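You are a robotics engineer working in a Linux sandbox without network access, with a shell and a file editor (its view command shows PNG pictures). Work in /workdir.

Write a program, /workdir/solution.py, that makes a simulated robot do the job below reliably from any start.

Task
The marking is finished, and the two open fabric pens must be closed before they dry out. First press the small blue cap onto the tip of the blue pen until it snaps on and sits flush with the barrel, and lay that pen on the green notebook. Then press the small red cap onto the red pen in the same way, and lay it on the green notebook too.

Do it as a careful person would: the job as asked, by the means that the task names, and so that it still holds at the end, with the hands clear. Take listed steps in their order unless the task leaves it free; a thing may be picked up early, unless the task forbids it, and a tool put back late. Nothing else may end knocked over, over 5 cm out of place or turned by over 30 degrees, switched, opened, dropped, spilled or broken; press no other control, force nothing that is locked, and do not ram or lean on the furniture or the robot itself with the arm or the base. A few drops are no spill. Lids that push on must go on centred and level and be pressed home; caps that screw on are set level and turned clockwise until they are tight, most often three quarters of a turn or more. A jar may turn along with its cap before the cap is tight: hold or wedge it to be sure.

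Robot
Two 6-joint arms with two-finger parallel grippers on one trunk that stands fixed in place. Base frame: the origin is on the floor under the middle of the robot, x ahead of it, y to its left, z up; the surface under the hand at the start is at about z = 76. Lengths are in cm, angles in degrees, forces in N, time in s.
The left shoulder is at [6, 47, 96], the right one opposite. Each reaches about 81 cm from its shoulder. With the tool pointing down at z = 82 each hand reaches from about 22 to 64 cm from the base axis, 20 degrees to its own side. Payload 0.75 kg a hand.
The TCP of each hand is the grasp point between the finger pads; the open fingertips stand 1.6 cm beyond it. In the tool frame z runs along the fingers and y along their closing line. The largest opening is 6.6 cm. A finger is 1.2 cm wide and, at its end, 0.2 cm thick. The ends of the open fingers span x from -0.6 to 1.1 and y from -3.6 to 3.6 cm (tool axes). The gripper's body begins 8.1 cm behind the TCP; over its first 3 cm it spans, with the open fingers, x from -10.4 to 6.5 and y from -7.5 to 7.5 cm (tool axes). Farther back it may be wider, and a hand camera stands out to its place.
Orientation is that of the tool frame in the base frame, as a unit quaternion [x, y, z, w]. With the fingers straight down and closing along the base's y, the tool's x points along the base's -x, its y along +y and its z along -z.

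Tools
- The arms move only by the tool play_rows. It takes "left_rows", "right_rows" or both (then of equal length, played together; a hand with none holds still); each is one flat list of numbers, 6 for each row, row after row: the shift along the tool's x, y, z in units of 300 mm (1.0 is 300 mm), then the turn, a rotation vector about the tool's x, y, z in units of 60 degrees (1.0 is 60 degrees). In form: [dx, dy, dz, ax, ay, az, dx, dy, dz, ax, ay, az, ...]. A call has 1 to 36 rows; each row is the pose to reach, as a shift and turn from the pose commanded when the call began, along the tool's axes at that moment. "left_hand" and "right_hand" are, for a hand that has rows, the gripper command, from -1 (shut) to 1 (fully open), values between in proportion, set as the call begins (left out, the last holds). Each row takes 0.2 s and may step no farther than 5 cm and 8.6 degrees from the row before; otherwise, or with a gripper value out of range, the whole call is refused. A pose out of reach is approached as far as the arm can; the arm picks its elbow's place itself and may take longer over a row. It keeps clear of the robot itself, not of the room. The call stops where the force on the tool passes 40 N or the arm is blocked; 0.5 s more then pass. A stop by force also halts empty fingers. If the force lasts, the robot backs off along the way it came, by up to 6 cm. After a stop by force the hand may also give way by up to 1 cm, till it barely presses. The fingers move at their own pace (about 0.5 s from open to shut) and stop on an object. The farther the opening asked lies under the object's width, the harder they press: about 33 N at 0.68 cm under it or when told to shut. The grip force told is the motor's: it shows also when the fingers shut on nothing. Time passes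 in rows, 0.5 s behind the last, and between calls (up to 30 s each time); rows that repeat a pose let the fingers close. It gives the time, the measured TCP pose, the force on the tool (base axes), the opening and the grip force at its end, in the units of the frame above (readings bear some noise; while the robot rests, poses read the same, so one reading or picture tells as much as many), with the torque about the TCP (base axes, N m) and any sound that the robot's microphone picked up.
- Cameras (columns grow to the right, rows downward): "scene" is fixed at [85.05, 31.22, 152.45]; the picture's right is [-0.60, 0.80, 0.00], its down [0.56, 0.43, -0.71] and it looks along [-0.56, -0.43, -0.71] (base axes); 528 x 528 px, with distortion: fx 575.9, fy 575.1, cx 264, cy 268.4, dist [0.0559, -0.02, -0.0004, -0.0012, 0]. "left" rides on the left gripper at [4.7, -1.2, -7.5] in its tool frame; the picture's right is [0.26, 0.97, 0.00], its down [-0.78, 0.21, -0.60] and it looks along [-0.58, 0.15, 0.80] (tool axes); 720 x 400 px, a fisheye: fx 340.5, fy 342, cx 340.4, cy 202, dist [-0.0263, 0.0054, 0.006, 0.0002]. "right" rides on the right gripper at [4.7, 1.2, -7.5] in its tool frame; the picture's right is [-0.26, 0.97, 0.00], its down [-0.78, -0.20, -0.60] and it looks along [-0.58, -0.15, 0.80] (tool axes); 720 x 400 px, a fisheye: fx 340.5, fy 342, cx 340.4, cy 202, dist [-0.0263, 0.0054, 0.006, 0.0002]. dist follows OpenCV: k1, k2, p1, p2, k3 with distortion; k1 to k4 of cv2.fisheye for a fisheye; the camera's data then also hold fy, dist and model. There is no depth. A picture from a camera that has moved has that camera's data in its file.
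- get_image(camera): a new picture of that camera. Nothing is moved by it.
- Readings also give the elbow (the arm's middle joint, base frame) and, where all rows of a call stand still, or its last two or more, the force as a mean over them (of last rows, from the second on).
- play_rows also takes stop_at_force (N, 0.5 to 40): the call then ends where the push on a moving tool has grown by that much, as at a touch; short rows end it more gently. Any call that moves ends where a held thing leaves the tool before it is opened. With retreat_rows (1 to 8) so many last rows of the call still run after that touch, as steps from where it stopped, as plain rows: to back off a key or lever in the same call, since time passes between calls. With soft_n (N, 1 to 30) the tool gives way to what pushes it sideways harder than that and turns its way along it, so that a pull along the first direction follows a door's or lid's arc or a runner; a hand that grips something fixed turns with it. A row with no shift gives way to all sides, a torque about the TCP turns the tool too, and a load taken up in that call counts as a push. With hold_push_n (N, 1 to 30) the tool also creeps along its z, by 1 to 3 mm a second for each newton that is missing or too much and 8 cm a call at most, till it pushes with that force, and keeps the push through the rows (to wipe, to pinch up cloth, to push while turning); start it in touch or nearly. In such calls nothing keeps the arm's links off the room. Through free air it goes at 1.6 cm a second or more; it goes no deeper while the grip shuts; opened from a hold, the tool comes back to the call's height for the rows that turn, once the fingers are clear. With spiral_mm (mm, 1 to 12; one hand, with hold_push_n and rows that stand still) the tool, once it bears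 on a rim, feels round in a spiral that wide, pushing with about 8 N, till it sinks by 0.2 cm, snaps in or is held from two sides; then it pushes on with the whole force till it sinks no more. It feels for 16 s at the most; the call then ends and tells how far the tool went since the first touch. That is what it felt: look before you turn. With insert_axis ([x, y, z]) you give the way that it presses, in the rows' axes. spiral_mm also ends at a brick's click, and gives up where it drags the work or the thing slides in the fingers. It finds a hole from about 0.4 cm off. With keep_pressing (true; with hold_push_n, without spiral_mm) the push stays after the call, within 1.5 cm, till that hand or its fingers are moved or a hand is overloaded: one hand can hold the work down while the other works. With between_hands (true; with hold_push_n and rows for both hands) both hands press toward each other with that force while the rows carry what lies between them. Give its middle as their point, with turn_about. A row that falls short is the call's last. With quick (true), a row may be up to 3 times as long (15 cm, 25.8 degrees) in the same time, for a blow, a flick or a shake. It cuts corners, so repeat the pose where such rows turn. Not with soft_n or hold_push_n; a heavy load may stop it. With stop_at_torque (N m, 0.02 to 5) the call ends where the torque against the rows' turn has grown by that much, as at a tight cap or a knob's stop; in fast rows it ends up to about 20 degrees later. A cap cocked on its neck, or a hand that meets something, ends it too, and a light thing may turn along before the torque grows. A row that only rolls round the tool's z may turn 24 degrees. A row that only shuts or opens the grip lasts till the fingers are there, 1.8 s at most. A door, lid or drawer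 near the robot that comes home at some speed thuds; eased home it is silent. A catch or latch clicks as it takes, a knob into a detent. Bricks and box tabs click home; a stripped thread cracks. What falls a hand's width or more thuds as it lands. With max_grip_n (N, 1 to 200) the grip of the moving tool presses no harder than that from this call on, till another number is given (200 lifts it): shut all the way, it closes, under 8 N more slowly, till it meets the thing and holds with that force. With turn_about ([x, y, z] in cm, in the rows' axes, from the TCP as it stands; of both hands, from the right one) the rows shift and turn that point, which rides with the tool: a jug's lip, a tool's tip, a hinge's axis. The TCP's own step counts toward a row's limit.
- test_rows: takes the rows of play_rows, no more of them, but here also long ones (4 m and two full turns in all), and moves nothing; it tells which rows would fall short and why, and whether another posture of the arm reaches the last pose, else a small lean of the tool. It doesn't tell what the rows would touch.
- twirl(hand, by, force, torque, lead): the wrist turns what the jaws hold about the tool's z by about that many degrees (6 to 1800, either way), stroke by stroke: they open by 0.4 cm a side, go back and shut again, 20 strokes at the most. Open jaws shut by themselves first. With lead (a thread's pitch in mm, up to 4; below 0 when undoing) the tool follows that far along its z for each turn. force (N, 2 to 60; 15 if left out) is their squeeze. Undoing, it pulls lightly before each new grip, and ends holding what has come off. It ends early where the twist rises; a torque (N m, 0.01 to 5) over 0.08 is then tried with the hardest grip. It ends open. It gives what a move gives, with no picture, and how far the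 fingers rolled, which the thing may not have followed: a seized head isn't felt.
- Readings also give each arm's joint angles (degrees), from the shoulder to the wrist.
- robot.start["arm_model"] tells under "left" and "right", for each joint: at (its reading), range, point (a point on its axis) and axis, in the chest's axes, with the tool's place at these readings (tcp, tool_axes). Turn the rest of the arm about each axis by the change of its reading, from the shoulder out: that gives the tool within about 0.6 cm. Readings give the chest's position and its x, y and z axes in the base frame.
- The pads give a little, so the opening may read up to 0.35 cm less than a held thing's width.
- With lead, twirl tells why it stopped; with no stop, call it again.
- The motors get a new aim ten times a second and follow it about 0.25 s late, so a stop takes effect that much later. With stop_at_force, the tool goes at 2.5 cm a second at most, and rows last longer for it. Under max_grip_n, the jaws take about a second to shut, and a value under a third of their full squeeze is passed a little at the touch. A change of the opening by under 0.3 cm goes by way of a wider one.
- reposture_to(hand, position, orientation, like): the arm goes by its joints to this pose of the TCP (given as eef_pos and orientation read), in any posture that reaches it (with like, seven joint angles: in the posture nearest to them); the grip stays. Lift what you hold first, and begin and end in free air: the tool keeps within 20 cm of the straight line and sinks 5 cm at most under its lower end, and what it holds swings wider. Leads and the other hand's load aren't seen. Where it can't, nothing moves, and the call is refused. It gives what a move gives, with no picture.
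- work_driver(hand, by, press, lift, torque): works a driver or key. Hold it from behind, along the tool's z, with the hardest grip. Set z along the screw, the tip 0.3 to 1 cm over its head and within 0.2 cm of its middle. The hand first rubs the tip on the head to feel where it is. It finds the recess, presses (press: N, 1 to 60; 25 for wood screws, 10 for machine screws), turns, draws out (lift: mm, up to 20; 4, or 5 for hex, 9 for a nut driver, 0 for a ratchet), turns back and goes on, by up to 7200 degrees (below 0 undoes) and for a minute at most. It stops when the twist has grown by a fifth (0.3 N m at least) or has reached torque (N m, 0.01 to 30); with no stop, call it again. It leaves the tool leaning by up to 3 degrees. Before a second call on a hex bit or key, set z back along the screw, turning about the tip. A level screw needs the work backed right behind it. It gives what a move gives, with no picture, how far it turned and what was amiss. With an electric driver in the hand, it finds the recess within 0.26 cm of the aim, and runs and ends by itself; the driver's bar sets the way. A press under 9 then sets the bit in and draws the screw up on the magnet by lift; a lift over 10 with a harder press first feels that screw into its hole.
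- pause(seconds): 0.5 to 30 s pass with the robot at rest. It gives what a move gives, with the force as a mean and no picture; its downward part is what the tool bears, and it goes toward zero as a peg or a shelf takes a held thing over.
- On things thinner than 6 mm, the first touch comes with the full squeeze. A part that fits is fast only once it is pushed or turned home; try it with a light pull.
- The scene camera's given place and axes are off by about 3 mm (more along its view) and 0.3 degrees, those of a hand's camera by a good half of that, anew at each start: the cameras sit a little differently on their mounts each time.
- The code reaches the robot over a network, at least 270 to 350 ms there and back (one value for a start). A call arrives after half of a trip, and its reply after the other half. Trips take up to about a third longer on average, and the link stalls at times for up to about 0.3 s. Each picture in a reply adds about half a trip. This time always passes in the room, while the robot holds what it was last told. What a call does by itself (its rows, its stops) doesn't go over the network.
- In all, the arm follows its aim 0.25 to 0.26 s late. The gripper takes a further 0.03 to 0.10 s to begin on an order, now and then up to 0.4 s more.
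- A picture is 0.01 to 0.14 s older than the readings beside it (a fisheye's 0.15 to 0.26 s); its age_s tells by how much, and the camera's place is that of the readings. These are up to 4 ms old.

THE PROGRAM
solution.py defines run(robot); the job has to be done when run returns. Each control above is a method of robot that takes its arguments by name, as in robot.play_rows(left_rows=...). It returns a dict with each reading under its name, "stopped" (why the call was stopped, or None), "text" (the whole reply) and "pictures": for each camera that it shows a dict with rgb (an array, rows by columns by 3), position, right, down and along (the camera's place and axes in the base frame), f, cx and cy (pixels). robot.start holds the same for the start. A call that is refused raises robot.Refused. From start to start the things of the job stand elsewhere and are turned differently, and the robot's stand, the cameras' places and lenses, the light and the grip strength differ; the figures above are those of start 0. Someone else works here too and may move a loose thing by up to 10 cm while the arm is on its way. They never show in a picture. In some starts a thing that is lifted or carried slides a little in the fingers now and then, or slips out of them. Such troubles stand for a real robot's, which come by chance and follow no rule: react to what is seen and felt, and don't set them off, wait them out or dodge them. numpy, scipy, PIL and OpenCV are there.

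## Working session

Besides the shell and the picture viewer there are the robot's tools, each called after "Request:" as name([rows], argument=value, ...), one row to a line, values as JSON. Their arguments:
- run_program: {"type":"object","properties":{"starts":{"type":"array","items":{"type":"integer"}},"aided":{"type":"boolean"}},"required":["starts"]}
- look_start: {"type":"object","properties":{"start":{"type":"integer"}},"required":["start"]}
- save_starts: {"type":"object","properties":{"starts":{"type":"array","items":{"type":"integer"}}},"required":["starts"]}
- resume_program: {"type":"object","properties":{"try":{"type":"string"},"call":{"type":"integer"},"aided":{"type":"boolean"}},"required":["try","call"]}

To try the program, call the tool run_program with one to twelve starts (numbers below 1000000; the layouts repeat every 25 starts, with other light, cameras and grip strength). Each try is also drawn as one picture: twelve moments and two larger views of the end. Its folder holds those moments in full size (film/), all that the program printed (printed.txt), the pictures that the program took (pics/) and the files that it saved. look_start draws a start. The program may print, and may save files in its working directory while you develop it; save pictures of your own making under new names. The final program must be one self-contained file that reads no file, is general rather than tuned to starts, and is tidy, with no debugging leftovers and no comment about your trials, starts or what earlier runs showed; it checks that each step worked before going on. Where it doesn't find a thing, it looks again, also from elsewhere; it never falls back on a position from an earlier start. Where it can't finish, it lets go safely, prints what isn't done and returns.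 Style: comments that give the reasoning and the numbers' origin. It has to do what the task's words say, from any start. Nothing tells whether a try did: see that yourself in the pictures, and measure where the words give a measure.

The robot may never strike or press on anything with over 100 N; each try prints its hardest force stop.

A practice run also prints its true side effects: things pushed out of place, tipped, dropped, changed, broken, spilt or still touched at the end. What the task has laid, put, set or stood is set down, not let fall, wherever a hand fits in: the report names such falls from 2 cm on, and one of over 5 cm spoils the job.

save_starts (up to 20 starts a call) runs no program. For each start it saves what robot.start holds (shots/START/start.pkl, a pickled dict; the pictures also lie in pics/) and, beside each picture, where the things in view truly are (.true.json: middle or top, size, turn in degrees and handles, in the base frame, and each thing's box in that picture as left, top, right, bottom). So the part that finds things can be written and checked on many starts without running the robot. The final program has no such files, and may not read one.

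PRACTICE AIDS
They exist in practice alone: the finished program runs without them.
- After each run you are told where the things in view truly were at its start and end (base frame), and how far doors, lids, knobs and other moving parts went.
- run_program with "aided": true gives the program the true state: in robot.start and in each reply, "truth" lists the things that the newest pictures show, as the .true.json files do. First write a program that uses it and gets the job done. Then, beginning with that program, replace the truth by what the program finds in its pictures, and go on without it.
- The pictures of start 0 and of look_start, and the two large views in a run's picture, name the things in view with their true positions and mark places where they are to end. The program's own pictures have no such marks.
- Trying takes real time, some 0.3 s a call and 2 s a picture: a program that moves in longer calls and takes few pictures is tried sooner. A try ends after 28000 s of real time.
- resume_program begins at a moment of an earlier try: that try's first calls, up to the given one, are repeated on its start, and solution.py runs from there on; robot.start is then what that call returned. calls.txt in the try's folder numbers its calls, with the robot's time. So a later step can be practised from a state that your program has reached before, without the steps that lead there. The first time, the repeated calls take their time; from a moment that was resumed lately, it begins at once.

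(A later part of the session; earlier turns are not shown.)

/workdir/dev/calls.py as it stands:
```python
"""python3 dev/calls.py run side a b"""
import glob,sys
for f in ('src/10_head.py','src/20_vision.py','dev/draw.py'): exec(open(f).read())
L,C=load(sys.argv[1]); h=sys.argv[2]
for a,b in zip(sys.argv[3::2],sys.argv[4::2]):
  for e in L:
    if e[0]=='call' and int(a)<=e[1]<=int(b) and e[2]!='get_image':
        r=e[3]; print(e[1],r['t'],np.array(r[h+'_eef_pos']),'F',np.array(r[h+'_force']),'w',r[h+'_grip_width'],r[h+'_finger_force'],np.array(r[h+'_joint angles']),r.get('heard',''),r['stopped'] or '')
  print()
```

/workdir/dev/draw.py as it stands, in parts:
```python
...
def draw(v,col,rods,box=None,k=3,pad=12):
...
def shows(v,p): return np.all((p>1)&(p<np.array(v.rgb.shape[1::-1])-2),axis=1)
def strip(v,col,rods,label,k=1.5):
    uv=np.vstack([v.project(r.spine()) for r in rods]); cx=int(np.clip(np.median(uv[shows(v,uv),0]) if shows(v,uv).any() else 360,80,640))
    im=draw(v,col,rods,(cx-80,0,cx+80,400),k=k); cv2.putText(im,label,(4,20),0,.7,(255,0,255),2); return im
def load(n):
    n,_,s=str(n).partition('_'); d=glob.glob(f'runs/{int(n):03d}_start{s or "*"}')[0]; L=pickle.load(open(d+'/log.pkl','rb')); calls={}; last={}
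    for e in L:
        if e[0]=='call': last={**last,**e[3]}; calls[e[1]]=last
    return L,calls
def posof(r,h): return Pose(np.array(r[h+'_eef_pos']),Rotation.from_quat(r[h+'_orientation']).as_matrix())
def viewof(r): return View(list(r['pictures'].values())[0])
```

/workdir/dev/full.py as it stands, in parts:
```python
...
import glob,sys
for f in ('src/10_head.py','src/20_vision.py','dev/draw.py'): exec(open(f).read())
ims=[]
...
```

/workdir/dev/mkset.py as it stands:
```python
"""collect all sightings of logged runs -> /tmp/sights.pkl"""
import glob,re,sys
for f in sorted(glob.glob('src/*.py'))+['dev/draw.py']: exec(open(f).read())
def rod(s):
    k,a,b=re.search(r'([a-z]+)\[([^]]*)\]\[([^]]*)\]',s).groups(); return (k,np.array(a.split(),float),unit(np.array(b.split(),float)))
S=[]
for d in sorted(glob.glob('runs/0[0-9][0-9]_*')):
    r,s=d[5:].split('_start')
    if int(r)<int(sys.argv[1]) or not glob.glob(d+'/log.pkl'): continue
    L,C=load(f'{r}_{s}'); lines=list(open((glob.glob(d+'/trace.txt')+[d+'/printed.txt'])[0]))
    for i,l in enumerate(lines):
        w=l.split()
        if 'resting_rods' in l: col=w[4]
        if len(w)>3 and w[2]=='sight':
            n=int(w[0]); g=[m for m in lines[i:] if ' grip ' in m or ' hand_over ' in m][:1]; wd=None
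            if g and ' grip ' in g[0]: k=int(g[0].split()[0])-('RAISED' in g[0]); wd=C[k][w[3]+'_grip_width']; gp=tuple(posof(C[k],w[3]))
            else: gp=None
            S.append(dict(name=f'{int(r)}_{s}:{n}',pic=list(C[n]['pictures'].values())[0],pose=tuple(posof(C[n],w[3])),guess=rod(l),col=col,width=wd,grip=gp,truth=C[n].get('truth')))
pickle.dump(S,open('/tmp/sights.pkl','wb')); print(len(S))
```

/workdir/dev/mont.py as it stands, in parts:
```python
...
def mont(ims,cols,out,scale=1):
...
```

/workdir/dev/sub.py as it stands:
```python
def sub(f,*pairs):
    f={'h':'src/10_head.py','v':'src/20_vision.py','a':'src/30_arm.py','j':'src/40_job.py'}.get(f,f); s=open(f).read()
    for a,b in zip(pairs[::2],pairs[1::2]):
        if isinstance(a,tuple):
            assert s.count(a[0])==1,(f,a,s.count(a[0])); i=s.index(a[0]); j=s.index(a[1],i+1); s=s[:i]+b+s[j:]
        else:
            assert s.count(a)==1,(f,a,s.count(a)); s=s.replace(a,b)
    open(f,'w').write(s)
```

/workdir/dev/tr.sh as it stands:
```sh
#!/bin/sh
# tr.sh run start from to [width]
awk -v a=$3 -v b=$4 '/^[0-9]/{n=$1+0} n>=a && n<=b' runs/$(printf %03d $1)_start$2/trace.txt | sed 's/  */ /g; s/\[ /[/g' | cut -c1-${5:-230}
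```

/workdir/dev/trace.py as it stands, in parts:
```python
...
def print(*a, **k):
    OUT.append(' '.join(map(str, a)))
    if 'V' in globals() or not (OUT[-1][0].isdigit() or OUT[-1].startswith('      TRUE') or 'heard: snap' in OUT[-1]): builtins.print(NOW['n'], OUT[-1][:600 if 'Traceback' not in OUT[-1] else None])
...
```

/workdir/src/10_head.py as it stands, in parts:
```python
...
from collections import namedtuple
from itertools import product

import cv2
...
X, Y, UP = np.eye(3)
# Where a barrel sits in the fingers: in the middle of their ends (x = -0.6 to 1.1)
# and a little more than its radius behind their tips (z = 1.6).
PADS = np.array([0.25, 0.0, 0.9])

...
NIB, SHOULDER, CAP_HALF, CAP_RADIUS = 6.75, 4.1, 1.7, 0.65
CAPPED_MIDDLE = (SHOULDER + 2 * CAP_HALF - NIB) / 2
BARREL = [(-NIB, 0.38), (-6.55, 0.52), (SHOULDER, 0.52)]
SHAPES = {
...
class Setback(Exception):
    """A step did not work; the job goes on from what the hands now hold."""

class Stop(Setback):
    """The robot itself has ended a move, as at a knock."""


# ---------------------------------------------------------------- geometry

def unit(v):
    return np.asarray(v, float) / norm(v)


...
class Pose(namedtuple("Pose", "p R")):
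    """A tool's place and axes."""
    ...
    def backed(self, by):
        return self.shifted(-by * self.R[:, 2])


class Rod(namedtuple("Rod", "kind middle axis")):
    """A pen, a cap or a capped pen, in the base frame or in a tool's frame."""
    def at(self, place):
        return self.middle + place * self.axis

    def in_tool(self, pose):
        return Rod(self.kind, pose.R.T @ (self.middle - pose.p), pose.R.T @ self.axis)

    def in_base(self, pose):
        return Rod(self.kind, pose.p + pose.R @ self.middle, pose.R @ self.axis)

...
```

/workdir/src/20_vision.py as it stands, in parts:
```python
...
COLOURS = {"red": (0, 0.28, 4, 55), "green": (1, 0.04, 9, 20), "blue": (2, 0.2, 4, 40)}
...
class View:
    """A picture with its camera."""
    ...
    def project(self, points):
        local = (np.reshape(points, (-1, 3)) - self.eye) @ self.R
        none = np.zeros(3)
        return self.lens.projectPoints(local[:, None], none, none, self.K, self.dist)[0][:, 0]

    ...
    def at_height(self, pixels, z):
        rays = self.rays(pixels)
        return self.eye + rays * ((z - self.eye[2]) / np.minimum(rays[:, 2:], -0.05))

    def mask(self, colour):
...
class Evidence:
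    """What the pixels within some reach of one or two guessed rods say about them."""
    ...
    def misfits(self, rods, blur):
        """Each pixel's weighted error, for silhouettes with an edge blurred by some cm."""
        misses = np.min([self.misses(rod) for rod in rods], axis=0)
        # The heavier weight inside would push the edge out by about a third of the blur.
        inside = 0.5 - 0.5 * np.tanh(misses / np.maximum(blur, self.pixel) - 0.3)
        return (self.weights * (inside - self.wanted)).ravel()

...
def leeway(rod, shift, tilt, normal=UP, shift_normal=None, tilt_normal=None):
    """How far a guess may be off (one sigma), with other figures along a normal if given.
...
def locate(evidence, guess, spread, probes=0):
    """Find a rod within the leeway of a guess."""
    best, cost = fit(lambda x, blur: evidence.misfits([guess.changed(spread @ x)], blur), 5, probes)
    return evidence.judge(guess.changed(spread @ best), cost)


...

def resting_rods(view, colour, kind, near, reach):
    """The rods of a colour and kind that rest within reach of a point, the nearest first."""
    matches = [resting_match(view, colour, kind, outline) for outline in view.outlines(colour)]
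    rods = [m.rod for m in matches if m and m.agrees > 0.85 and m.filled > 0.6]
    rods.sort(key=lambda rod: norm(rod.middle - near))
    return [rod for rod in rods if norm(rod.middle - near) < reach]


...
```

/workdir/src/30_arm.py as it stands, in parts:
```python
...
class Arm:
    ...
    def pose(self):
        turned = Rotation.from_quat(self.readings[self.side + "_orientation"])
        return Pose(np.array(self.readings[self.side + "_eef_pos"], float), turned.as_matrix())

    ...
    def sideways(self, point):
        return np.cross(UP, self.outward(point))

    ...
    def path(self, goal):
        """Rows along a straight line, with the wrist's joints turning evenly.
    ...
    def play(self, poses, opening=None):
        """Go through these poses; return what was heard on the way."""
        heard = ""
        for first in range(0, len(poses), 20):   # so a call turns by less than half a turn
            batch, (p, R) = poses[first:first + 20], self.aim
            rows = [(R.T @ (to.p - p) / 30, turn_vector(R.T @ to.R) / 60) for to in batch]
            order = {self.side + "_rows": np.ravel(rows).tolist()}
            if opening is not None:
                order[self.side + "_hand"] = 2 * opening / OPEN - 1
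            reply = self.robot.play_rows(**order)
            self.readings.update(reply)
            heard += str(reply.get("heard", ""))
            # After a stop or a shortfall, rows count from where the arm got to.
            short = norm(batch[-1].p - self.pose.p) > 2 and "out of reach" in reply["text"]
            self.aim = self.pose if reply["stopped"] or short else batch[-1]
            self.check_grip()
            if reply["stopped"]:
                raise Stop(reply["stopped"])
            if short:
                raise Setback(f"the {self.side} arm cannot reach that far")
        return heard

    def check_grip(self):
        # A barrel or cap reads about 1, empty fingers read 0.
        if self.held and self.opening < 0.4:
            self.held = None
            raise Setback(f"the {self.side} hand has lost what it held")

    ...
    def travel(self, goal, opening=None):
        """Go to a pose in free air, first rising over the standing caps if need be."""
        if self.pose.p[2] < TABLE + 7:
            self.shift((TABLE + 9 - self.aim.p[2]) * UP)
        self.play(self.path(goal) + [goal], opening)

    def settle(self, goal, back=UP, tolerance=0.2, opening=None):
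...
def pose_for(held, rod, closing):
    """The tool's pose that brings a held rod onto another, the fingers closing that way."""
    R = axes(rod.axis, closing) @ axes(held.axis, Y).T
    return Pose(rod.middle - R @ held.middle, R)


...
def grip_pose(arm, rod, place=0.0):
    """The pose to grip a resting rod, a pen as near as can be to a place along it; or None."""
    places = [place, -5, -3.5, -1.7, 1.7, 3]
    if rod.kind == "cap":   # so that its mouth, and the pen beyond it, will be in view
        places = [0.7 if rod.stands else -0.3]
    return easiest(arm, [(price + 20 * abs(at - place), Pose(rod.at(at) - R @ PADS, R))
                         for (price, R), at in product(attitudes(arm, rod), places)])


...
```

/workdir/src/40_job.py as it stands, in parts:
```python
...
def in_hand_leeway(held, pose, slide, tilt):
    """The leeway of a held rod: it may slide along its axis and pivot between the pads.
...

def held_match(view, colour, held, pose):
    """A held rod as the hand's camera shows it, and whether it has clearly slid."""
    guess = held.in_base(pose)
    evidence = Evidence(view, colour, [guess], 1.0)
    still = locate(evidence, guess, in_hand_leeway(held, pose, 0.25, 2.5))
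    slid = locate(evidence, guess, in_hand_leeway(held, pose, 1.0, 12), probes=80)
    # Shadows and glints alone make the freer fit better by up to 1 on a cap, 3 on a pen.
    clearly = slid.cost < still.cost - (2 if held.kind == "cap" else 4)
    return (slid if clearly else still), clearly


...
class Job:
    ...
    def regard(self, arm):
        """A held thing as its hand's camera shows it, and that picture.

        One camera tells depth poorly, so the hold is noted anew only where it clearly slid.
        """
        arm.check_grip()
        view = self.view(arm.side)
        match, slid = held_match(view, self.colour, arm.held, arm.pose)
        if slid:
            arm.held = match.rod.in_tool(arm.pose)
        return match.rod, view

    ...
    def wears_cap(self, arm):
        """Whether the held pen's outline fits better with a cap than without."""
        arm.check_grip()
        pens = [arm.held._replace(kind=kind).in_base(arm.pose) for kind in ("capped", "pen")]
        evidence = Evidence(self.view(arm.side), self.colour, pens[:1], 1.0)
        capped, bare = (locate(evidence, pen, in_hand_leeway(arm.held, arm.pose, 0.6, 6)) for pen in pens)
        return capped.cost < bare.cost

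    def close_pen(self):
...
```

View /tmp/m.png

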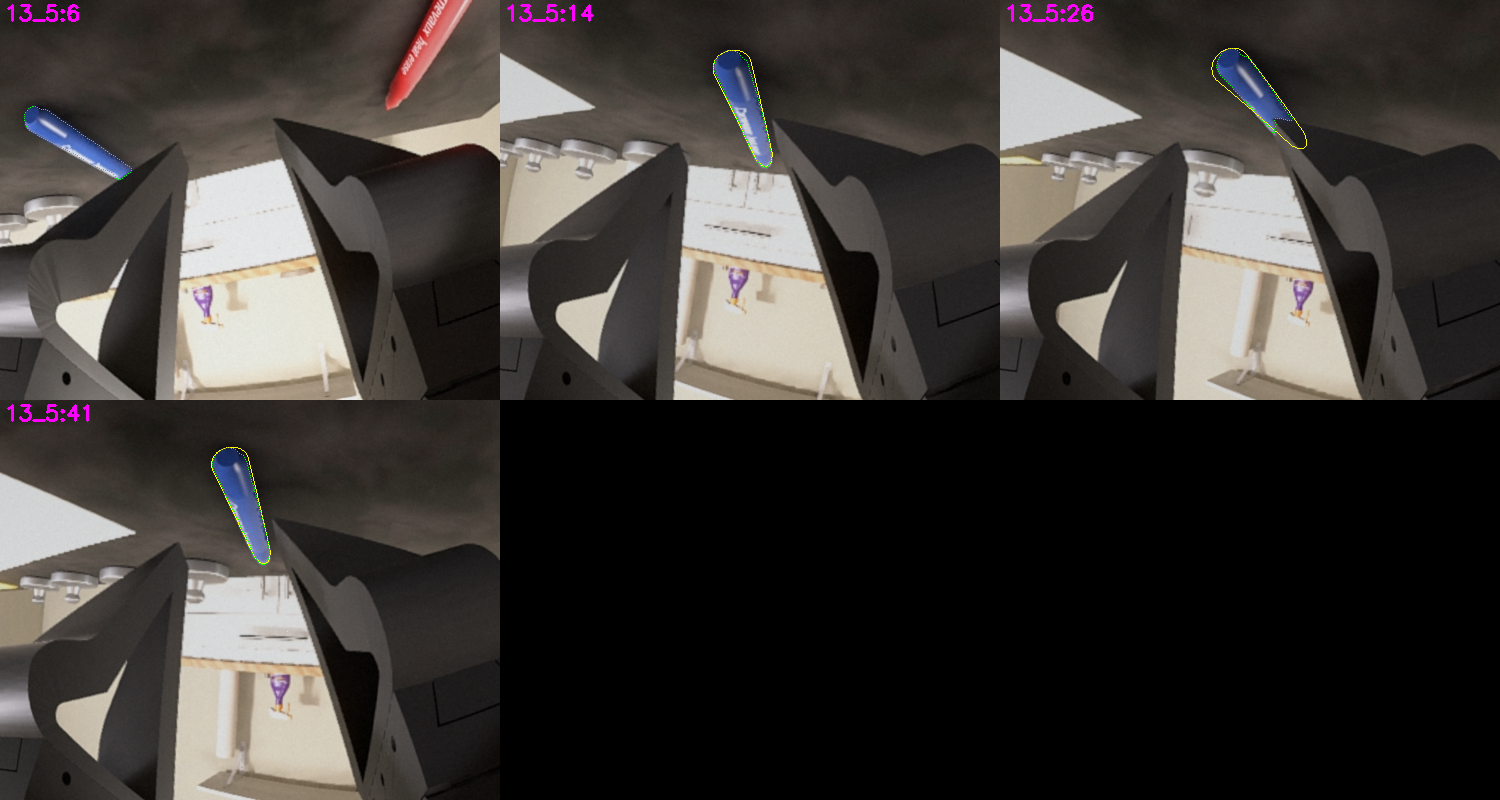

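```bash
cd /workdir && cat > dev/t_depth.py <<'E'
"""depth read from width vs. depth known from the table contact"""
import glob,re,sys
for f in sorted(glob.glob('src/*.py'))+['dev/draw.py']: exec(open(f).read())
def rod(s):
    k,a,b=re.search(r'([a-z]+)\[([^]]*)\]\[([^]]*)\]',s).groups(); return Rod(k,np.array(a.split(),float),unit(np.array(b.split(),float)))
def width(v,col,r,places):
    # half-width in cm at the rod's depth: by the mask, and by half of the brightness step
    W=[]
    for a in places:
        c=r.at(a); n=unit(np.cross(r.axis,c-v.eye)); s=np.linspace(-1,1,201); uv=v.project(c+s[:,None]*n)
        if not shows(v,uv).all(): continue
        m=ndimage.map_coordinates(v.mask(col).astype(float),uv.T[::-1],order=1)
        g=ndimage.map_coordinates(v.rgb[...,COLOURS[col][0]].astype(float),uv.T[::-1],order=3); d=np.gradient(ndimage.gaussian_filter1d(g,2))
        W.append((m.sum()*.005,(s[135+np.argmin(d[135:175])]-s[25+np.argmax(d[25:65])])/2,norm(c-v.eye)))
    return np.median(W,axis=0)
R={}
for d in sorted(glob.glob('runs/01[23]*')):
    run=d[5:].replace('start',''); L,C=load(run); P=None
    for l in open(d+'/trace.txt'):
        w=l.split()
        if 'resting_rods' in l and '-> []' not in l: col=w[4]; far=int(w[0]),rod(l.split('->')[1])
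        if ' sight ' in l and '->' in l: near=int(w[0]),rod(l.split('->')[1])
        if ' grip ' in l and 'held pen' in l and near[1].middle[2]<80:
            n=int(w[0]); P=posof(C[n],w[3]); side=w[3]
            if P.R[2,2]>-.99: P=None; continue
            z=P.p[2]-1.6+.53; out=[f'{z:.2f}']
            for name,(k,r) in (('far',far),('near',near)):
                v=viewof(C[k]); r2=r._replace(middle=v.at_height(v.project(r.middle),z)[0]); W=width(v,col,r2,np.linspace(-2,3,11)); R.setdefault((col,name),[]).append(W); out.append(f'{r.middle[2]-z:.2f} {W}')
        if P and 'held_match' in l and ' pen[' in l:
            k=int(w[0]); v=viewof(C[k]); h=rod(l.split('->')[1]); Q=posof(C[k],side); e=Q.R.T@(v.eye-Q.p); h=h._replace(middle=e+(h.middle-e)*(1.07-e[2])/(h.middle[2]-e[2]))
            W=width(v,col,h.in_base(Q),np.linspace(-2,0,11)); R.setdefault((col,'held'),[]).append(W); print(run,col,*out,W,'y',h.middle[1].round(2)); P=None
for k,W in R.items(): print(k,np.median(W,axis=0).round(3).tolist())
E
python3 dev/t_depth.py
```

```text
012_10 blue 76.63 0.10 [ 0.59  0.56 18.07] 0.12 [ 0.57  0.54 11.5 ] [0.53 0.52 8.87] y 0.08
012_10 red 76.66 0.27 [ 0.56  0.56 19.45] 0.40 [ 0.55  0.55 12.25] [0.56 0.55 8.79] y 0.1
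012_11 blue 76.53 -0.12 [ 0.57  0.54 18.28] -0.06 [ 0.56  0.55 11.1 ] [0.56 0.56 8.92] y 0.07
012_11 red 76.53 0.51 [ 0.59  0.55 18.96] 0.63 [ 0.57  0.55 12.13] [0.57 0.56 8.82] y -0.01
012_12 blue 76.28 0.66 [ 0.61  0.57 19.27] 0.59 [ 0.59  0.55 11.76] [0.58 0.56 8.78] y -0.06
012_13 blue 76.51 0.00 [ 0.58  0.55 18.86] -0.06 [ 0.56  0.54 11.69] [0.56 0.55 8.77] y 0.13
012_14 blue 76.43 0.40 [ 0.57  0.56 20.65] 0.29 [ 0.57  0.55 12.03] [0.57 0.56 8.9 ] y 0.13
012_14 red 76.42 0.74 [ 0.58  0.56 20.73] 0.73 [ 0.56  0.54 12.23] [0.55 0.55 8.87] y 0.09
012_8 blue 76.56 0.04 [ 0.58  0.55 19.35] 0.03 [ 0.56  0.54 11.46] [0.55 0.56 8.81] y -0.0
013_10 blue 76.65 0.65 [ 0.58  0.56 18.15] 0.82 [ 0.58  0.55 12.03] [0.56 0.55 8.78] y 0.07
013_11 blue 76.53 0.43 [ 0.58  0.55 18.85] 0.70 [ 0.57  0.55 11.85] [0.56 0.55 8.86] y -0.01
013_11 red 76.53 0.52 [ 0.6   0.55 18.81] 0.64 [ 0.56  0.55 11.98] [0.57 0.56 8.89] y 0.02
013_12 blue 76.25 1.14 [ 0.61  0.58 19.41] 1.26 [ 0.59  0.56 12.35] [0.6  0.57 8.85] y -0.02
013_12 red 76.30 1.04 [ 0.62  0.58 19.87] 1.01 [ 0.57  0.56 12.17] [0.6  0.58 8.87] y -0.03
013_13 blue 76.52 0.43 [ 0.56  0.55 18.92] 0.60 [ 0.57  0.54 12.07] [0.56 0.55 8.84] y 0.05
013_13 red 76.50 0.36 [ 0.56  0.55 18.94] 0.48 [ 0.55  0.55 11.76] [0.56 0.56 8.82] y 0.04
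013_14 blue 76.43 0.71 [ 0.58  0.56 20.65] 0.82 [ 0.57  0.55 12.31] [0.56 0.55 8.86] y 0.08
013_14 red 76.42 0.82 [ 0.57  0.57 20.74] 0.83 [ 0.56  0.55 12.79] [0.56 0.56 8.87] y 0.09
013_15 blue 76.53 0.62 [ 0.58  0.55 18.63] 0.83 [ 0.58  0.54 12.18] [0.56 0.54 8.82] y -0.1
013_15 red 76.55 0.31 [ 0.56  0.56 19.44] 0.38 [ 0.54  0.54 11.99] [0.53 0.54 8.78] y -0.06
013_16 blue 76.54 0.86 [ 0.62  0.58 20.06] 1.09 [ 0.59  0.55 12.34] [0.57 0.55 8.9 ] y 0.06
013_16 red 76.55 0.72 [ 0.6   0.57 19.95] 0.89 [ 0.58  0.55 12.07] [0.55 0.54 8.84] y 0.07
013_17 blue 76.63 0.22 [ 0.56  0.54 19.29] 0.50 [ 0.56  0.55 11.47] [0.56 0.55 8.76] y -0.08
013_17 red 76.62 0.26 [ 0.56  0.54 18.97] 0.41 [ 0.55  0.54 11.61] [0.55 0.56 8.74] y -0.05
013_8 blue 76.56 0.55 [ 0.58  0.56 19.31] 0.71 [ 0.57  0.55 11.83] [0.55 0.54 8.77] y -0.03
013_8 red 76.55 0.69 [ 0.61  0.56 19.72] 0.76 [ 0.56  0.55 11.91] [0.54 0.55 8.78] y -0.0
('blue', 'far') [0.581, 0.555, 19.271]
('blue', 'near') [0.57, 0.545, 11.854]
('blue', 'held') [0.563, 0.55, 8.844]
('red', 'far') [0.582, 0.56, 19.446]
('red', 'near') [0.56, 0.545, 12.071]
('red', 'held') [0.556, 0.555, 8.818]
```

```bash
cd /workdir && python3 - <<'E'
exec(open('dev/sub.py').read())
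sub('h','BARREL = [(-NIB, 0.38), (-6.55, 0.52), (SHOULDER, 0.52)]','BARREL = [(-NIB, 0.4), (-6.55, 0.55), (SHOULDER, 0.55)]',
'''# Where a barrel sits in the fingers: in the middle of their ends (x = -0.6 to 1.1)
# and a little more than its radius behind their tips (z = 1.6).
PADS = np.array([0.25, 0.0, 0.9])''','''# Where a barrel sits in the fingers: in line with the middle of their tapered tips
# (x = -0.1 to 0.8 in the pictures) and a little over its radius behind them (z = 1.6).
PADS = np.array([0.35, 0.0, 0.9])''')
sub('v','''        misses = np.min([self.misses(rod) for rod in rods], axis=0)
        # The heavier weight inside would push the edge out by about a third of the blur.
''','''        # Masks come out half a pixel too wide, and the heavier weight inside would push
        # the edge out by about a third of the blur.
        misses = np.min([self.misses(rod) for rod in rods], axis=0) - self.pixel / 2
''')
E
python3 dev/mkset.py 12; cat > /tmp/s.py <<'E'
import glob,re,sys
for f in sorted(glob.glob('src/*.py'))+['dev/draw.py']: exec(open(f).read())
S=pickle.load(open('/tmp/sights.pkl','rb')); R={}
for s in S:
    g=Rod(*s['guess']); P=Pose(*s['pose'])
    if g.middle[2]>85 or P.R[2,2]>-.99: continue
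    v=View(s['pic']); g=g._replace(middle=v.at_height(v.project(g.middle),77.7 if g.stands else 76.55)[0])
    m=locate(Evidence(v,s['col'],[g],2),g,leeway(g,.6,4.6,P.R[:,2],1),0); T=min((np.array(o['centre']) for o in s['truth']),key=lambda c:norm(c-m.rod.middle))
    R.setdefault((g.kind,s['col']),[]).append([m.rod.middle[2],m.agrees,m.filled,m.cost,np.degrees(m.rod.in_tool(P).axis[0 if g.stands else 2])])
for k,x in R.items(): print(k,len(x),np.median(x,axis=0),np.std(x,axis=0),np.array(x)[:,0])
E
python3 /tmp/s.py
```

```text
179
('pen', 'blue') 16 [ 76.65   1.     1.   198.59   0.66] [ 0.52  0.24  0.24 32.93  0.87] [76.75 74.57 76.51 76.67 76.51 76.58 76.59 76.79 76.7  76.78 76.5  76.56 76.74 77.   76.66 76.65]
('cap', 'blue') 15 [77.71  1.    0.99 29.2  -0.05] [ 0.18  0.    0.   18.02  1.06] [77.95 77.71 77.8  77.79 77.37 77.96 77.71 77.85 77.76 77.65 77.97 77.62 77.71 77.63 77.35]
('pen', 'red') 11 [ 76.4    1.     0.99 172.5    0.79] [ 0.13  0.02  0.   45.41  0.88] [76.39 76.52 76.32 76.48 76.4  76.29 76.37 76.2  76.71 76.45 76.57]
('cap', 'red') 13 [77.61  1.    1.   50.13 -0.38] [ 0.23  0.    0.01 33.84  1.3 ] [77.71 78.11 77.36 77.67 77.26 77.61 77.99 77.62 77.8  77.57 77.6  77.56 77.34]
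```

```bash
cd /workdir && python3 - <<'E'
s=open('/tmp/w.py').read()
s=s.replace("            out=[]\n","            out=[]\n            if run!='013_5': held=held._replace(middle=np.array([held.middle[0]-.22*(1-held.middle[2]),0,1.0]))\n")
s=s.replace("out.append(f'","ims.append(strip(v,col,[a.rod if n>nb else b.rod],f'{run}',1.2)) if run in('013_16','013_14','013_5') else 0; out.append(f'").replace("for d in sorted","ims=[]\nfor d in sorted")+"mont(ims[1::2]+ims[::2],6,'/tmp/m.png')\n"
open('/tmp/w.py','w').write(s)
E
python3 /tmp/w.py
```

```text
012_10 blue  -20.0  -19.9 0.00 |   34.7   60.8 0.48
012_11 blue  -18.2  -23.5 0.00 |   30.3   55.5 0.42
012_13 blue  -21.4  -25.8 0.00 |   14.9   36.5 0.26
012_14 blue  -22.4  -27.4 0.00 |   16.6   36.1 0.25
012_8 blue  -19.2  -21.9 0.00 |   18.0   35.0 0.28
013_11 blue  -15.2  -18.0 0.00 |   20.8   43.5 0.32
013_11 red  -15.4  -18.3 0.00 |   22.2   44.6 0.38
013_12 blue  -17.6  -18.9 0.00 |   42.1   65.2 0.56
013_12 red  -19.8  -22.1 0.01 |   38.6   62.0 0.55
013_13 blue  -18.9  -18.3 0.01 |   26.5   52.1 0.43
013_13 red  -20.3  -26.3 0.00 |   13.4   31.8 0.25
013_14 blue  -15.5  -19.3 0.00 |   11.6   28.1 0.19
013_14 red  -22.2  -27.7 0.00 |   13.5   33.8 0.27
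013_15 blue   -8.1  -10.7 0.08 |   28.6   48.7 0.35
013_15 red  -21.8  -28.2 0.00 |   16.9   36.7 0.28
013_16 blue  -10.9  -14.4 0.03 |   22.8   45.3 0.32
013_16 red  -19.3  -24.7 0.00 |    0.2   10.8 0.12
013_17 blue  -15.8  -18.5 0.00 |   30.0   57.9 0.48
013_17 red  -18.8  -23.1 0.00 |   22.8   45.4 0.33
013_5 blue  -13.2  -18.5 0.02 |    3.3   12.3 0.24
013_5 red  -24.2  -29.6 0.00 |    0.1    9.0 0.14
013_8 blue  -17.0  -20.5 0.00 |   13.4   34.5 0.27
013_8 red  -18.1  -22.1 0.00 |   22.0   43.2 0.35
```

View /tmp/m.png

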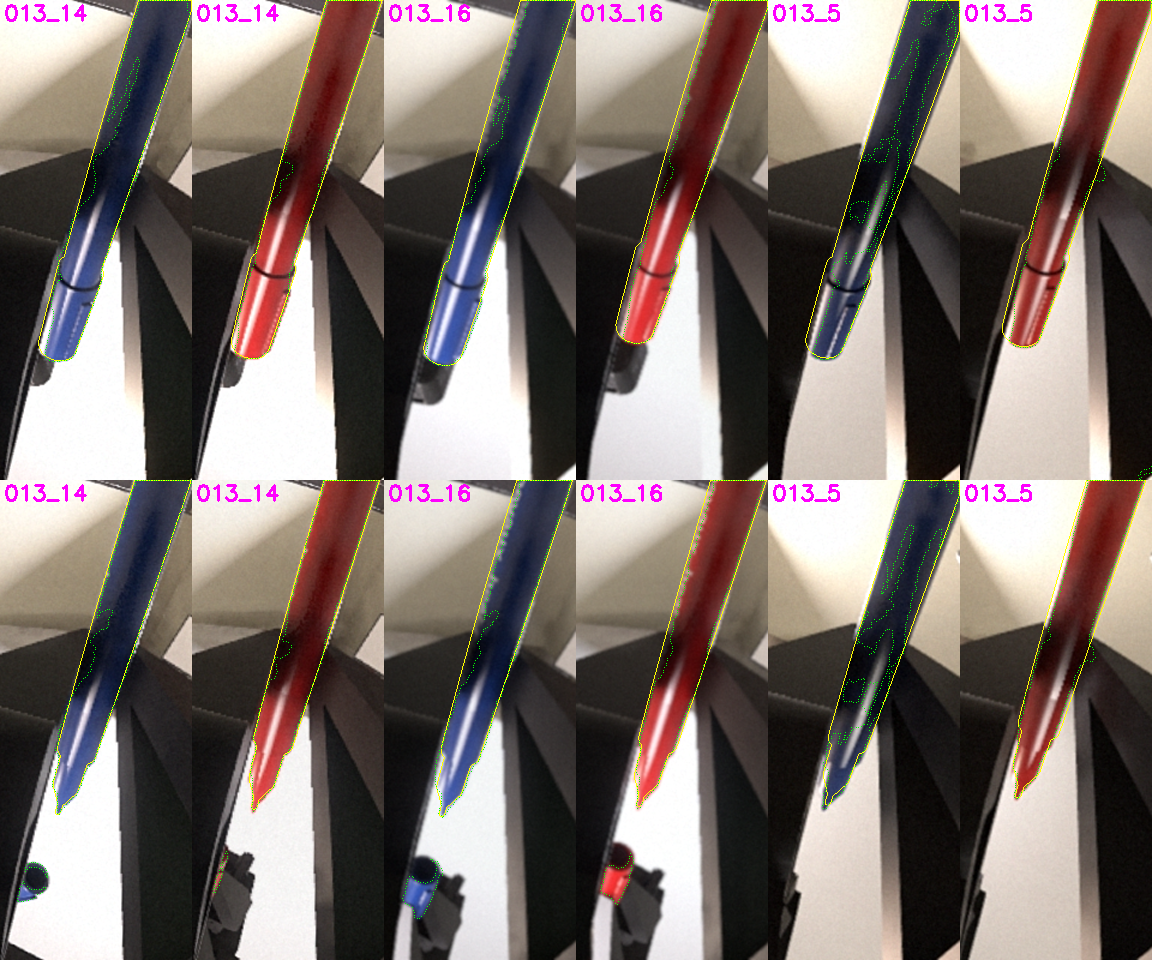

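```bash
cd /workdir && dev/tr.sh 13 5 76 98 200 | grep -v TRUE; python3 dev/calls.py 13_5 right 83 88 152 156 269 273| cut -c1-170; grep -E "^ *(86|154|271)\b" runs/013_start5/calls.txt | cut -c1-300; dev/tr.sh 13 5 148 156 200 | grep -v TRUE;  dev/tr.sh 13 5 267 273 200 | grep -v TRUE
```

```text
77 126s sight left pen[37.81 0.12 97.03][0.65 0.39 0.65] 2.50 1.00 -> [pen[35.23 -2.75 96.69][0.62 0.33 0.71], True] a0.99 f0.93
79 129s sight left pen[35.23 -2.75 96.69][0.62 0.33 0.71] 2.50 1.00 -> [pen[35.78 -2.94 96.8 ][0.59 0.37 0.72], True] a1.00 f0.95
81 131s sight left pen[35.78 -2.94 96.8 ][0.59 0.37 0.72] 0.50 0.50 -> [pen[35.97 -2.54 96.77][0.58 0.36 0.73], True] a1.00 f0.97
82 134s settle left P[36.89 -1.27 98.36]z[0.54 -0.84 -0.02]x[-0.58 -0.36 -0.73] -> None at [36.8 -1.06 98.46] lead [0.09 -0.21 -0.8 ]
83 136s grip left pen[35.97 -2.54 96.77][0.58 0.36 0.73] -> None held pen[2.28 0. 0.73][-1. 0. 0.01] w0.69
 !! 86 ["right hand out of reach, approached as far as the arm can: row 13 (row 13: the arm can't take that pose from this posture; short by 1.0 cm and 4.0 degrees)"]
86 144s hand_over right [1.90, 0] RAISED Setback('the right arm cannot reach that far')
Trying again: the right arm cannot reach that far.
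87 144s held_match view87 pen[2.28 0. 0.73][-1. 0. 0.01] -> [pen[2.16 0.11 0.61][-1. -0.01 0.03] a1.00 f0.82 c89.8, False] gain 1.9
89 149s resting_rods view89 blue cap [57.23 -52.07 77.66] 14 -> [cap[56.65 -52.4 77.94][0. 0.02 1. ]] 
90 152s settle right P[56.9 -52.41 82.04]z[0. 0. -1.]x[-0.99 0.11 0. ] -> None at [57.26 -52.24 82.17] lead [-0.38 -0.4 -1.01]
91 152s sight right cap[56.65 -52.4 77.94][0. 0.02 1. ] 0.60 0.30 -> [cap[56.63 -52.34 78. ][-0.01 0.02 1. ], True] a1.00 f0.98
93 157s settle right P[56.87 -52.35 79.6 ]z[0. 0. -1.]x[-0.99 0.11 0. ] -> None at [56.97 -52.29 79.74] lead [-0.29 -0.61 -0.96]
94 159s grip right cap[56.63 -52.34 78. ][-0.01 0.02 1. ] -> None held cap[0.36 0. 1.71][0. 0. -1.] w1.16
83 136.2 [33.58 -2.82 93.35] F [-2.6 -3.5  4.9] w 0.9 33.0 [ 60.4  29.7   0.  126.3   6.5 -70.9  23.6]  
84 138.7 [33.64 -2.82 93.31] F [-0.8 -0.8 -0.7] w 3.0 0.1 [ 60.3  29.7   0.  126.3   6.5 -70.7  23.6]  
85 140.3 [29.67 -8.26 91.66] F [  5.5   7.1 -11.4] w 3.0 0.2 [ 62.   27.8   0.  140.1   7.8 -81.5  24.1]  
86 143.8 [ 29.45 -19.87  94.66] F [-2.2  5.5 -8.9] w 3.0 0.1 [ 49.7 -16.2   0.  146.5  28.1  -1.9 -12.5]  
88 148.8 [ 56.15 -51.55  85.5 ] F [-18.5   2.2  -0.1] w 6.6 0.0 [-6.  36.   0.  76.2  2.1 67.5 -1.2]  

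152 257.3 [38.29  2.28 94.25] F [-3.  -3.3  2.3] w 0.76 33.4 [ 57.   32.3   0.  111.1   0.7 -53.8  14.4]  
154 261.7 [ 49.05 -31.95  89.33] F [ 1.2 -1.5 -2. ] w 0.75 33.3 [ 19.2   8.6   0.  127.  -14.3  -1.1  36.6]  
156 266.4 [ 61.29 -67.92  87.28] F [-19.7   7.3   0.1] w 0.75 32.8 [-17.1  41.1   0.   65.9 -12.9  55.6  41.5]  

269 447.1 [ 29.9  -29.93  98.31] F [7.9 7.1 1.6] w 2.97 0.2 [ 35.8 -10.5   0.  116.6  -0.4  73.5   0.5]  
271 451.2 [ 31.39 -18.38  96.24] F [-0.8  1.8  7.6] w 6.57 0.0 [ 48.5 -14.    0.  141.  -11.4   0.7  17.1]  
272 452.9 [ 28.25 -21.66  99.11] F [ 6.8 10.1 -0.5] w 6.57 0.0 [ 48.7 -27.5   0.  144.9   0.   11.1   5.7]  

86 143.8 s play_rows
154 261.7 s play_rows
271 451.2 s play_rows
148 247s settle right P[38.09 2.17 94.47]z[0.55 0.84 -0.01]x[-0.22 0.14 -0.96] -> None at [38.21 2.15 94.33] lead [-0.26 -0.01 -1.44]
149 249s grip right capped[39.04 2.97 95.76][0.4 0.16 0.9 ] -> None held capped[-1.46 0. 1.06][-0.93 0. 0.36] w0.76
152 257s hand_over left [-1.70, 20] -> None 
153 257s held_match view153 capped[-1.46 0. 1.06][-0.93 0. 0.36] -> [capped[-1.6 -0.14 1.17][-0.93 0. 0.36] a1.00 f0.77 c111.3, False] gain 1.2
153 257s laying_pose right -> P[61.17 -68.26 78.41]z[0.22 -0.29 -0.93]x[-0.56 0.75 -0.36] 
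 !! 154 ["right hand out of reach, approached as far as the arm can: row 11 (row 11: the arm can't take that pose from this posture; short by 1.0 cm and 2.0 degrees)"]
Trying again: the right arm cannot reach that far.
155 262s held_match view155 capped[-1.46 0. 1.06][-0.93 0. 0.36] -> [capped[-1.56 -0.07 1.07][-0.93 0. 0.36] a1.00 f0.88 c134.6, False] gain 0.3
155 262s laying_pose right -> P[61.17 -68.26 78.41]z[0.22 -0.29 -0.93]x[-0.56 0.75 -0.36] 
267 443s wears_cap left -> True 
268 443s held_match view268 capped[2.38 0. 0.5 ][-1. 0. 0.01] -> [capped[2.47 -0.09 0.62][-1. -0. 0.04] a1.00 f0.88 c74.8, False] gain 0.8
270 447s held_match view270 capped[2.38 0. 0.5 ][-1. 0. 0.01] -> [capped[2.5 -0.09 0.61][-1. -0. 0.04] a0.95 f0.86 c81.2, False] gain 0.9
 !! 271 ["right hand out of reach, approached as far as the arm can: row 12 (row 12: the arm can't take that pose from this posture; short by 1.1 cm and 4.0 degrees)"]
272 453s hand_over left [-1.70, 20] RAISED Setback('the right arm cannot reach that far')
Trying again: the right arm cannot reach that far.
273 453s held_match view273 capped[2.38 0. 0.5 ][-1. 0. 0.01] -> [capped[2.5 -0.1 0.62][-1. -0. 0.04] a0.96 f0.86 c79.0, False] gain 0.9
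```

```bash
cd /workdir && python3 - <<'E'
import pickle,glob,numpy as np
print(max(np.abs(np.array(pickle.load(open(f,'rb'))['chest axes'])-np.eye(3)).max() for f in glob.glob('shots/*/start.pkl')))
exec(open('dev/sub.py').read())
sub('h','''class Stop(Setback):
    """The robot itself has ended a move, as at a knock."""
''','''class Stop(Setback):
    """The robot itself has ended a move, as at a knock."""


class Shortfall(Setback):
    """An arm could not take a pose on its way."""
''')
sub('a','''            short = norm(batch[-1].p - self.pose.p) > 2 and "out of reach" in reply["text"]
''','''            short = "out of reach" in reply["text"]
''','''            if short:
                raise Setback(f"the {self.side} arm cannot reach that far")
''','''            if short and norm(batch[-1].backed(10).p - self.pose.backed(10).p) > 2:
                raise Shortfall(f"the {self.side} arm cannot get there")
''','''        self.play(self.path(goal) + [goal], opening)
''','''        for _ in range(2):
            with suppress(Shortfall):   # it may balk once where the wrist passes straight
                return self.play(self.path(goal) + [goal], opening)
        return self.play(self.path(goal) + [goal], opening)
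''','places = [0.7 if rod.stands else -0.3]','places = [0.6 if rod.stands else -0.3]')
sub('h','from itertools import product\n','from contextlib import suppress\nfrom itertools import product\n')
sub('j','in_hand_leeway(arm.held, arm.pose, 0.6, 6)) for pen in pens)\n        return capped.cost < bare.cost\n',
'in_hand_leeway(arm.held, arm.pose, 0.3, 5)) for pen in pens)\n        return capped.cost < bare.cost + 5   # a finger hides some of a cap; a bare tip wins by 10\n',
'''            arm.check_grip()
            arm.travel(pose_for(arm.held, rod, arm.sideways(pen.middle)))
        try:
            for arm in self.arms:
                self.regard(arm)
''','''            arm.check_grip()
            arm.travel(pose_for(arm.held, rod, arm.sideways(pen.middle)))
            self.regard(arm)   # the cap first, while the pen is not yet behind it
        try:
''')
E
dev/tr.sh 13 14 30 150 230 | grep -E "paired|press|Trying|held_match|hand_over|TRUE.*pen cap" | head -40
```

```text
0.0002
31 53s held_match view31 pen[2.03 0. 0.27][-1. 0. 0.02] -> [pen[2.24 -0.1 0.46][-1. 0. 0.02] a1.00 f0.87 c85.5, False] gain 1.5
32 53s held_match view32 cap[0.31 0. 1.43][-0.02 0. -1. ] -> [cap[0.35 -0.04 1.52][-0.02 0. -1. ] a0.86 f0.89 c66.3, False] gain 0.0
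 TRUE [('pen cap', [34.8, -16.7, 100.7], -94.0, 4)]
35 56s paired_match 1.40 -> [0.72 0.26 1.11 -0.07 0.13 0. ] a0.95 f0.68 a0.82 f0.93 OFF [0.59 0.6 -0.04] gap 2.11 ang [3.67 -8.9 0.65]
 TRUE [('blue fa', [34.0, -18.4, 91.1], -72.0, 8), ('pen cap', [34.1, -17.1, 99.8], -96.0, 5)]
38 61s paired_match 0.40 -> [0.42 0.18 1.37 -0.04 0.18 0. ] a0.99 f0.64 a0.98 f0.91 OFF [0.06 0.16 -0.03] gap 0.83 ang [-1.14 -1.58 0.21]
 TRUE [('pen cap', [34.1, -17.2, 100.0], -95.0, 6)]
41 66s paired_match 0.40 -> [0.41 0.18 1.38 -0.04 0.18 0. ] a0.99 f0.62 a0.98 f0.90 OFF [0.05 0.08 -0.01] gap 1.16 ang [-0.23 -0.39 0.06]
70 97s press left right [-0.03 0.17 0.98] 1.16 RAISED Setback('the cap did not snap on')
Trying again: the cap did not snap on.
 TRUE [('blue fa', [33.6, -18.2, 89.0], -66.0, 10), ('pen cap', [29.5, -29.7, 97.7], -102.0, 5)]
73 102s held_match view73 pen[2.03 0. 0.27][-1. 0. 0.02] -> [pen[3.3 -0.09 0.1 ][-0.99 -0.01 0.17] a1.00 f0.84 c73.1, True] gain 16.0
 TRUE [('blue fa', [37.1, 0.2, 98.3], -57.0, 13), ('pen cap', [36.6, -7.9, 77.7], -88.0, 0)]
103 149s held_match view103 pen[3.3 -0.09 0.1 ][-0.99 -0.01 0.17] -> [pen[3.26 -0.14 0.21][-0.99 -0.01 0.15] a1.00 f0.89 c62.3, False] gain 0.3
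115 174s hand_over left [-1.70, 0] -> None 
116 174s held_match view116 pen[-1.56 0. 0.56][-1. 0. -0.] -> [pen[-1.44 0. 0.61][-1. -0.01 -0. ] a1.00 f0.97 c92.8, False] gain 1.2
118 177s held_match view118 pen[-1.56 0. 0.56][-1. 0. -0.] -> [pen[-1.48 -0.03 0.61][-1. -0. 0.] a0.98 f0.93 c111.0, False] gain 1.1
129 201s hand_over right [1.90, 0] -> None 
130 201s held_match view130 pen[2.12 0. 0.43][-1. 0. 0.] -> [pen[2.14 -0.1 0.47][-1. -0.01 0.02] a1.00 f0.94 c65.0, False] gain 0.3
 TRUE [('blue fa', [33.9, -17.9, 91.2], -67.0, 5), ('pen cap', [33.8, -17.5, 101.7], -92.0, 4)]
143 229s held_match view143 pen[2.12 0. 0.43][-1. 0. 0.] -> [pen[2.17 -0.12 0.52][-1. -0. 0.01] a1.00 f0.91 c68.3, False] gain 0.1
144 229s held_match view144 cap[0.38 0. 1.61][-0.02 0. -1. ] -> [cap[0.79 -0.02 1.58][-0.4 -0. -0.91] a0.96 f0.80 c60.1, True] gain 4.1
 TRUE [('blue fa', [33.9, -18.0, 91.3], -67.0, 5), ('pen cap', [35.6, -16.5, 101.3], -90.0, 25)]
 TRUE [('pen cap', [35.6, -16.5, 101.2], -90.0, 25)]
147 234s paired_match 1.40 -> [0.35 -0.07 0.72 -0.01 0.15 0. ] a0.96 f0.71 a0.56 f0.96 OFF [1.48 1.42 -0.18] gap 2.53 ang [-11.36 -21.81 -2.46]
Trying again: the pen does not show below the cap.
 TRUE [('blue fa', [33.8, -18.0, 91.3], -67.0, 5), ('pen cap', [29.6, -29.4, 95.6], -103.0, 4)]
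150 239s held_match view150 pen[2.12 0. 0.43][-1. 0. 0.] -> [pen[2.13 -0.09 0.51][-1. -0. 0.01] a1.00 f0.86 c71.5, False] gain 0.0
 TRUE [('blue fa', [33.8, -17.8, 91.3], -67.0, 5), ('pen cap', [34.0, -17.6, 103.2], -90.0, 24)]
```

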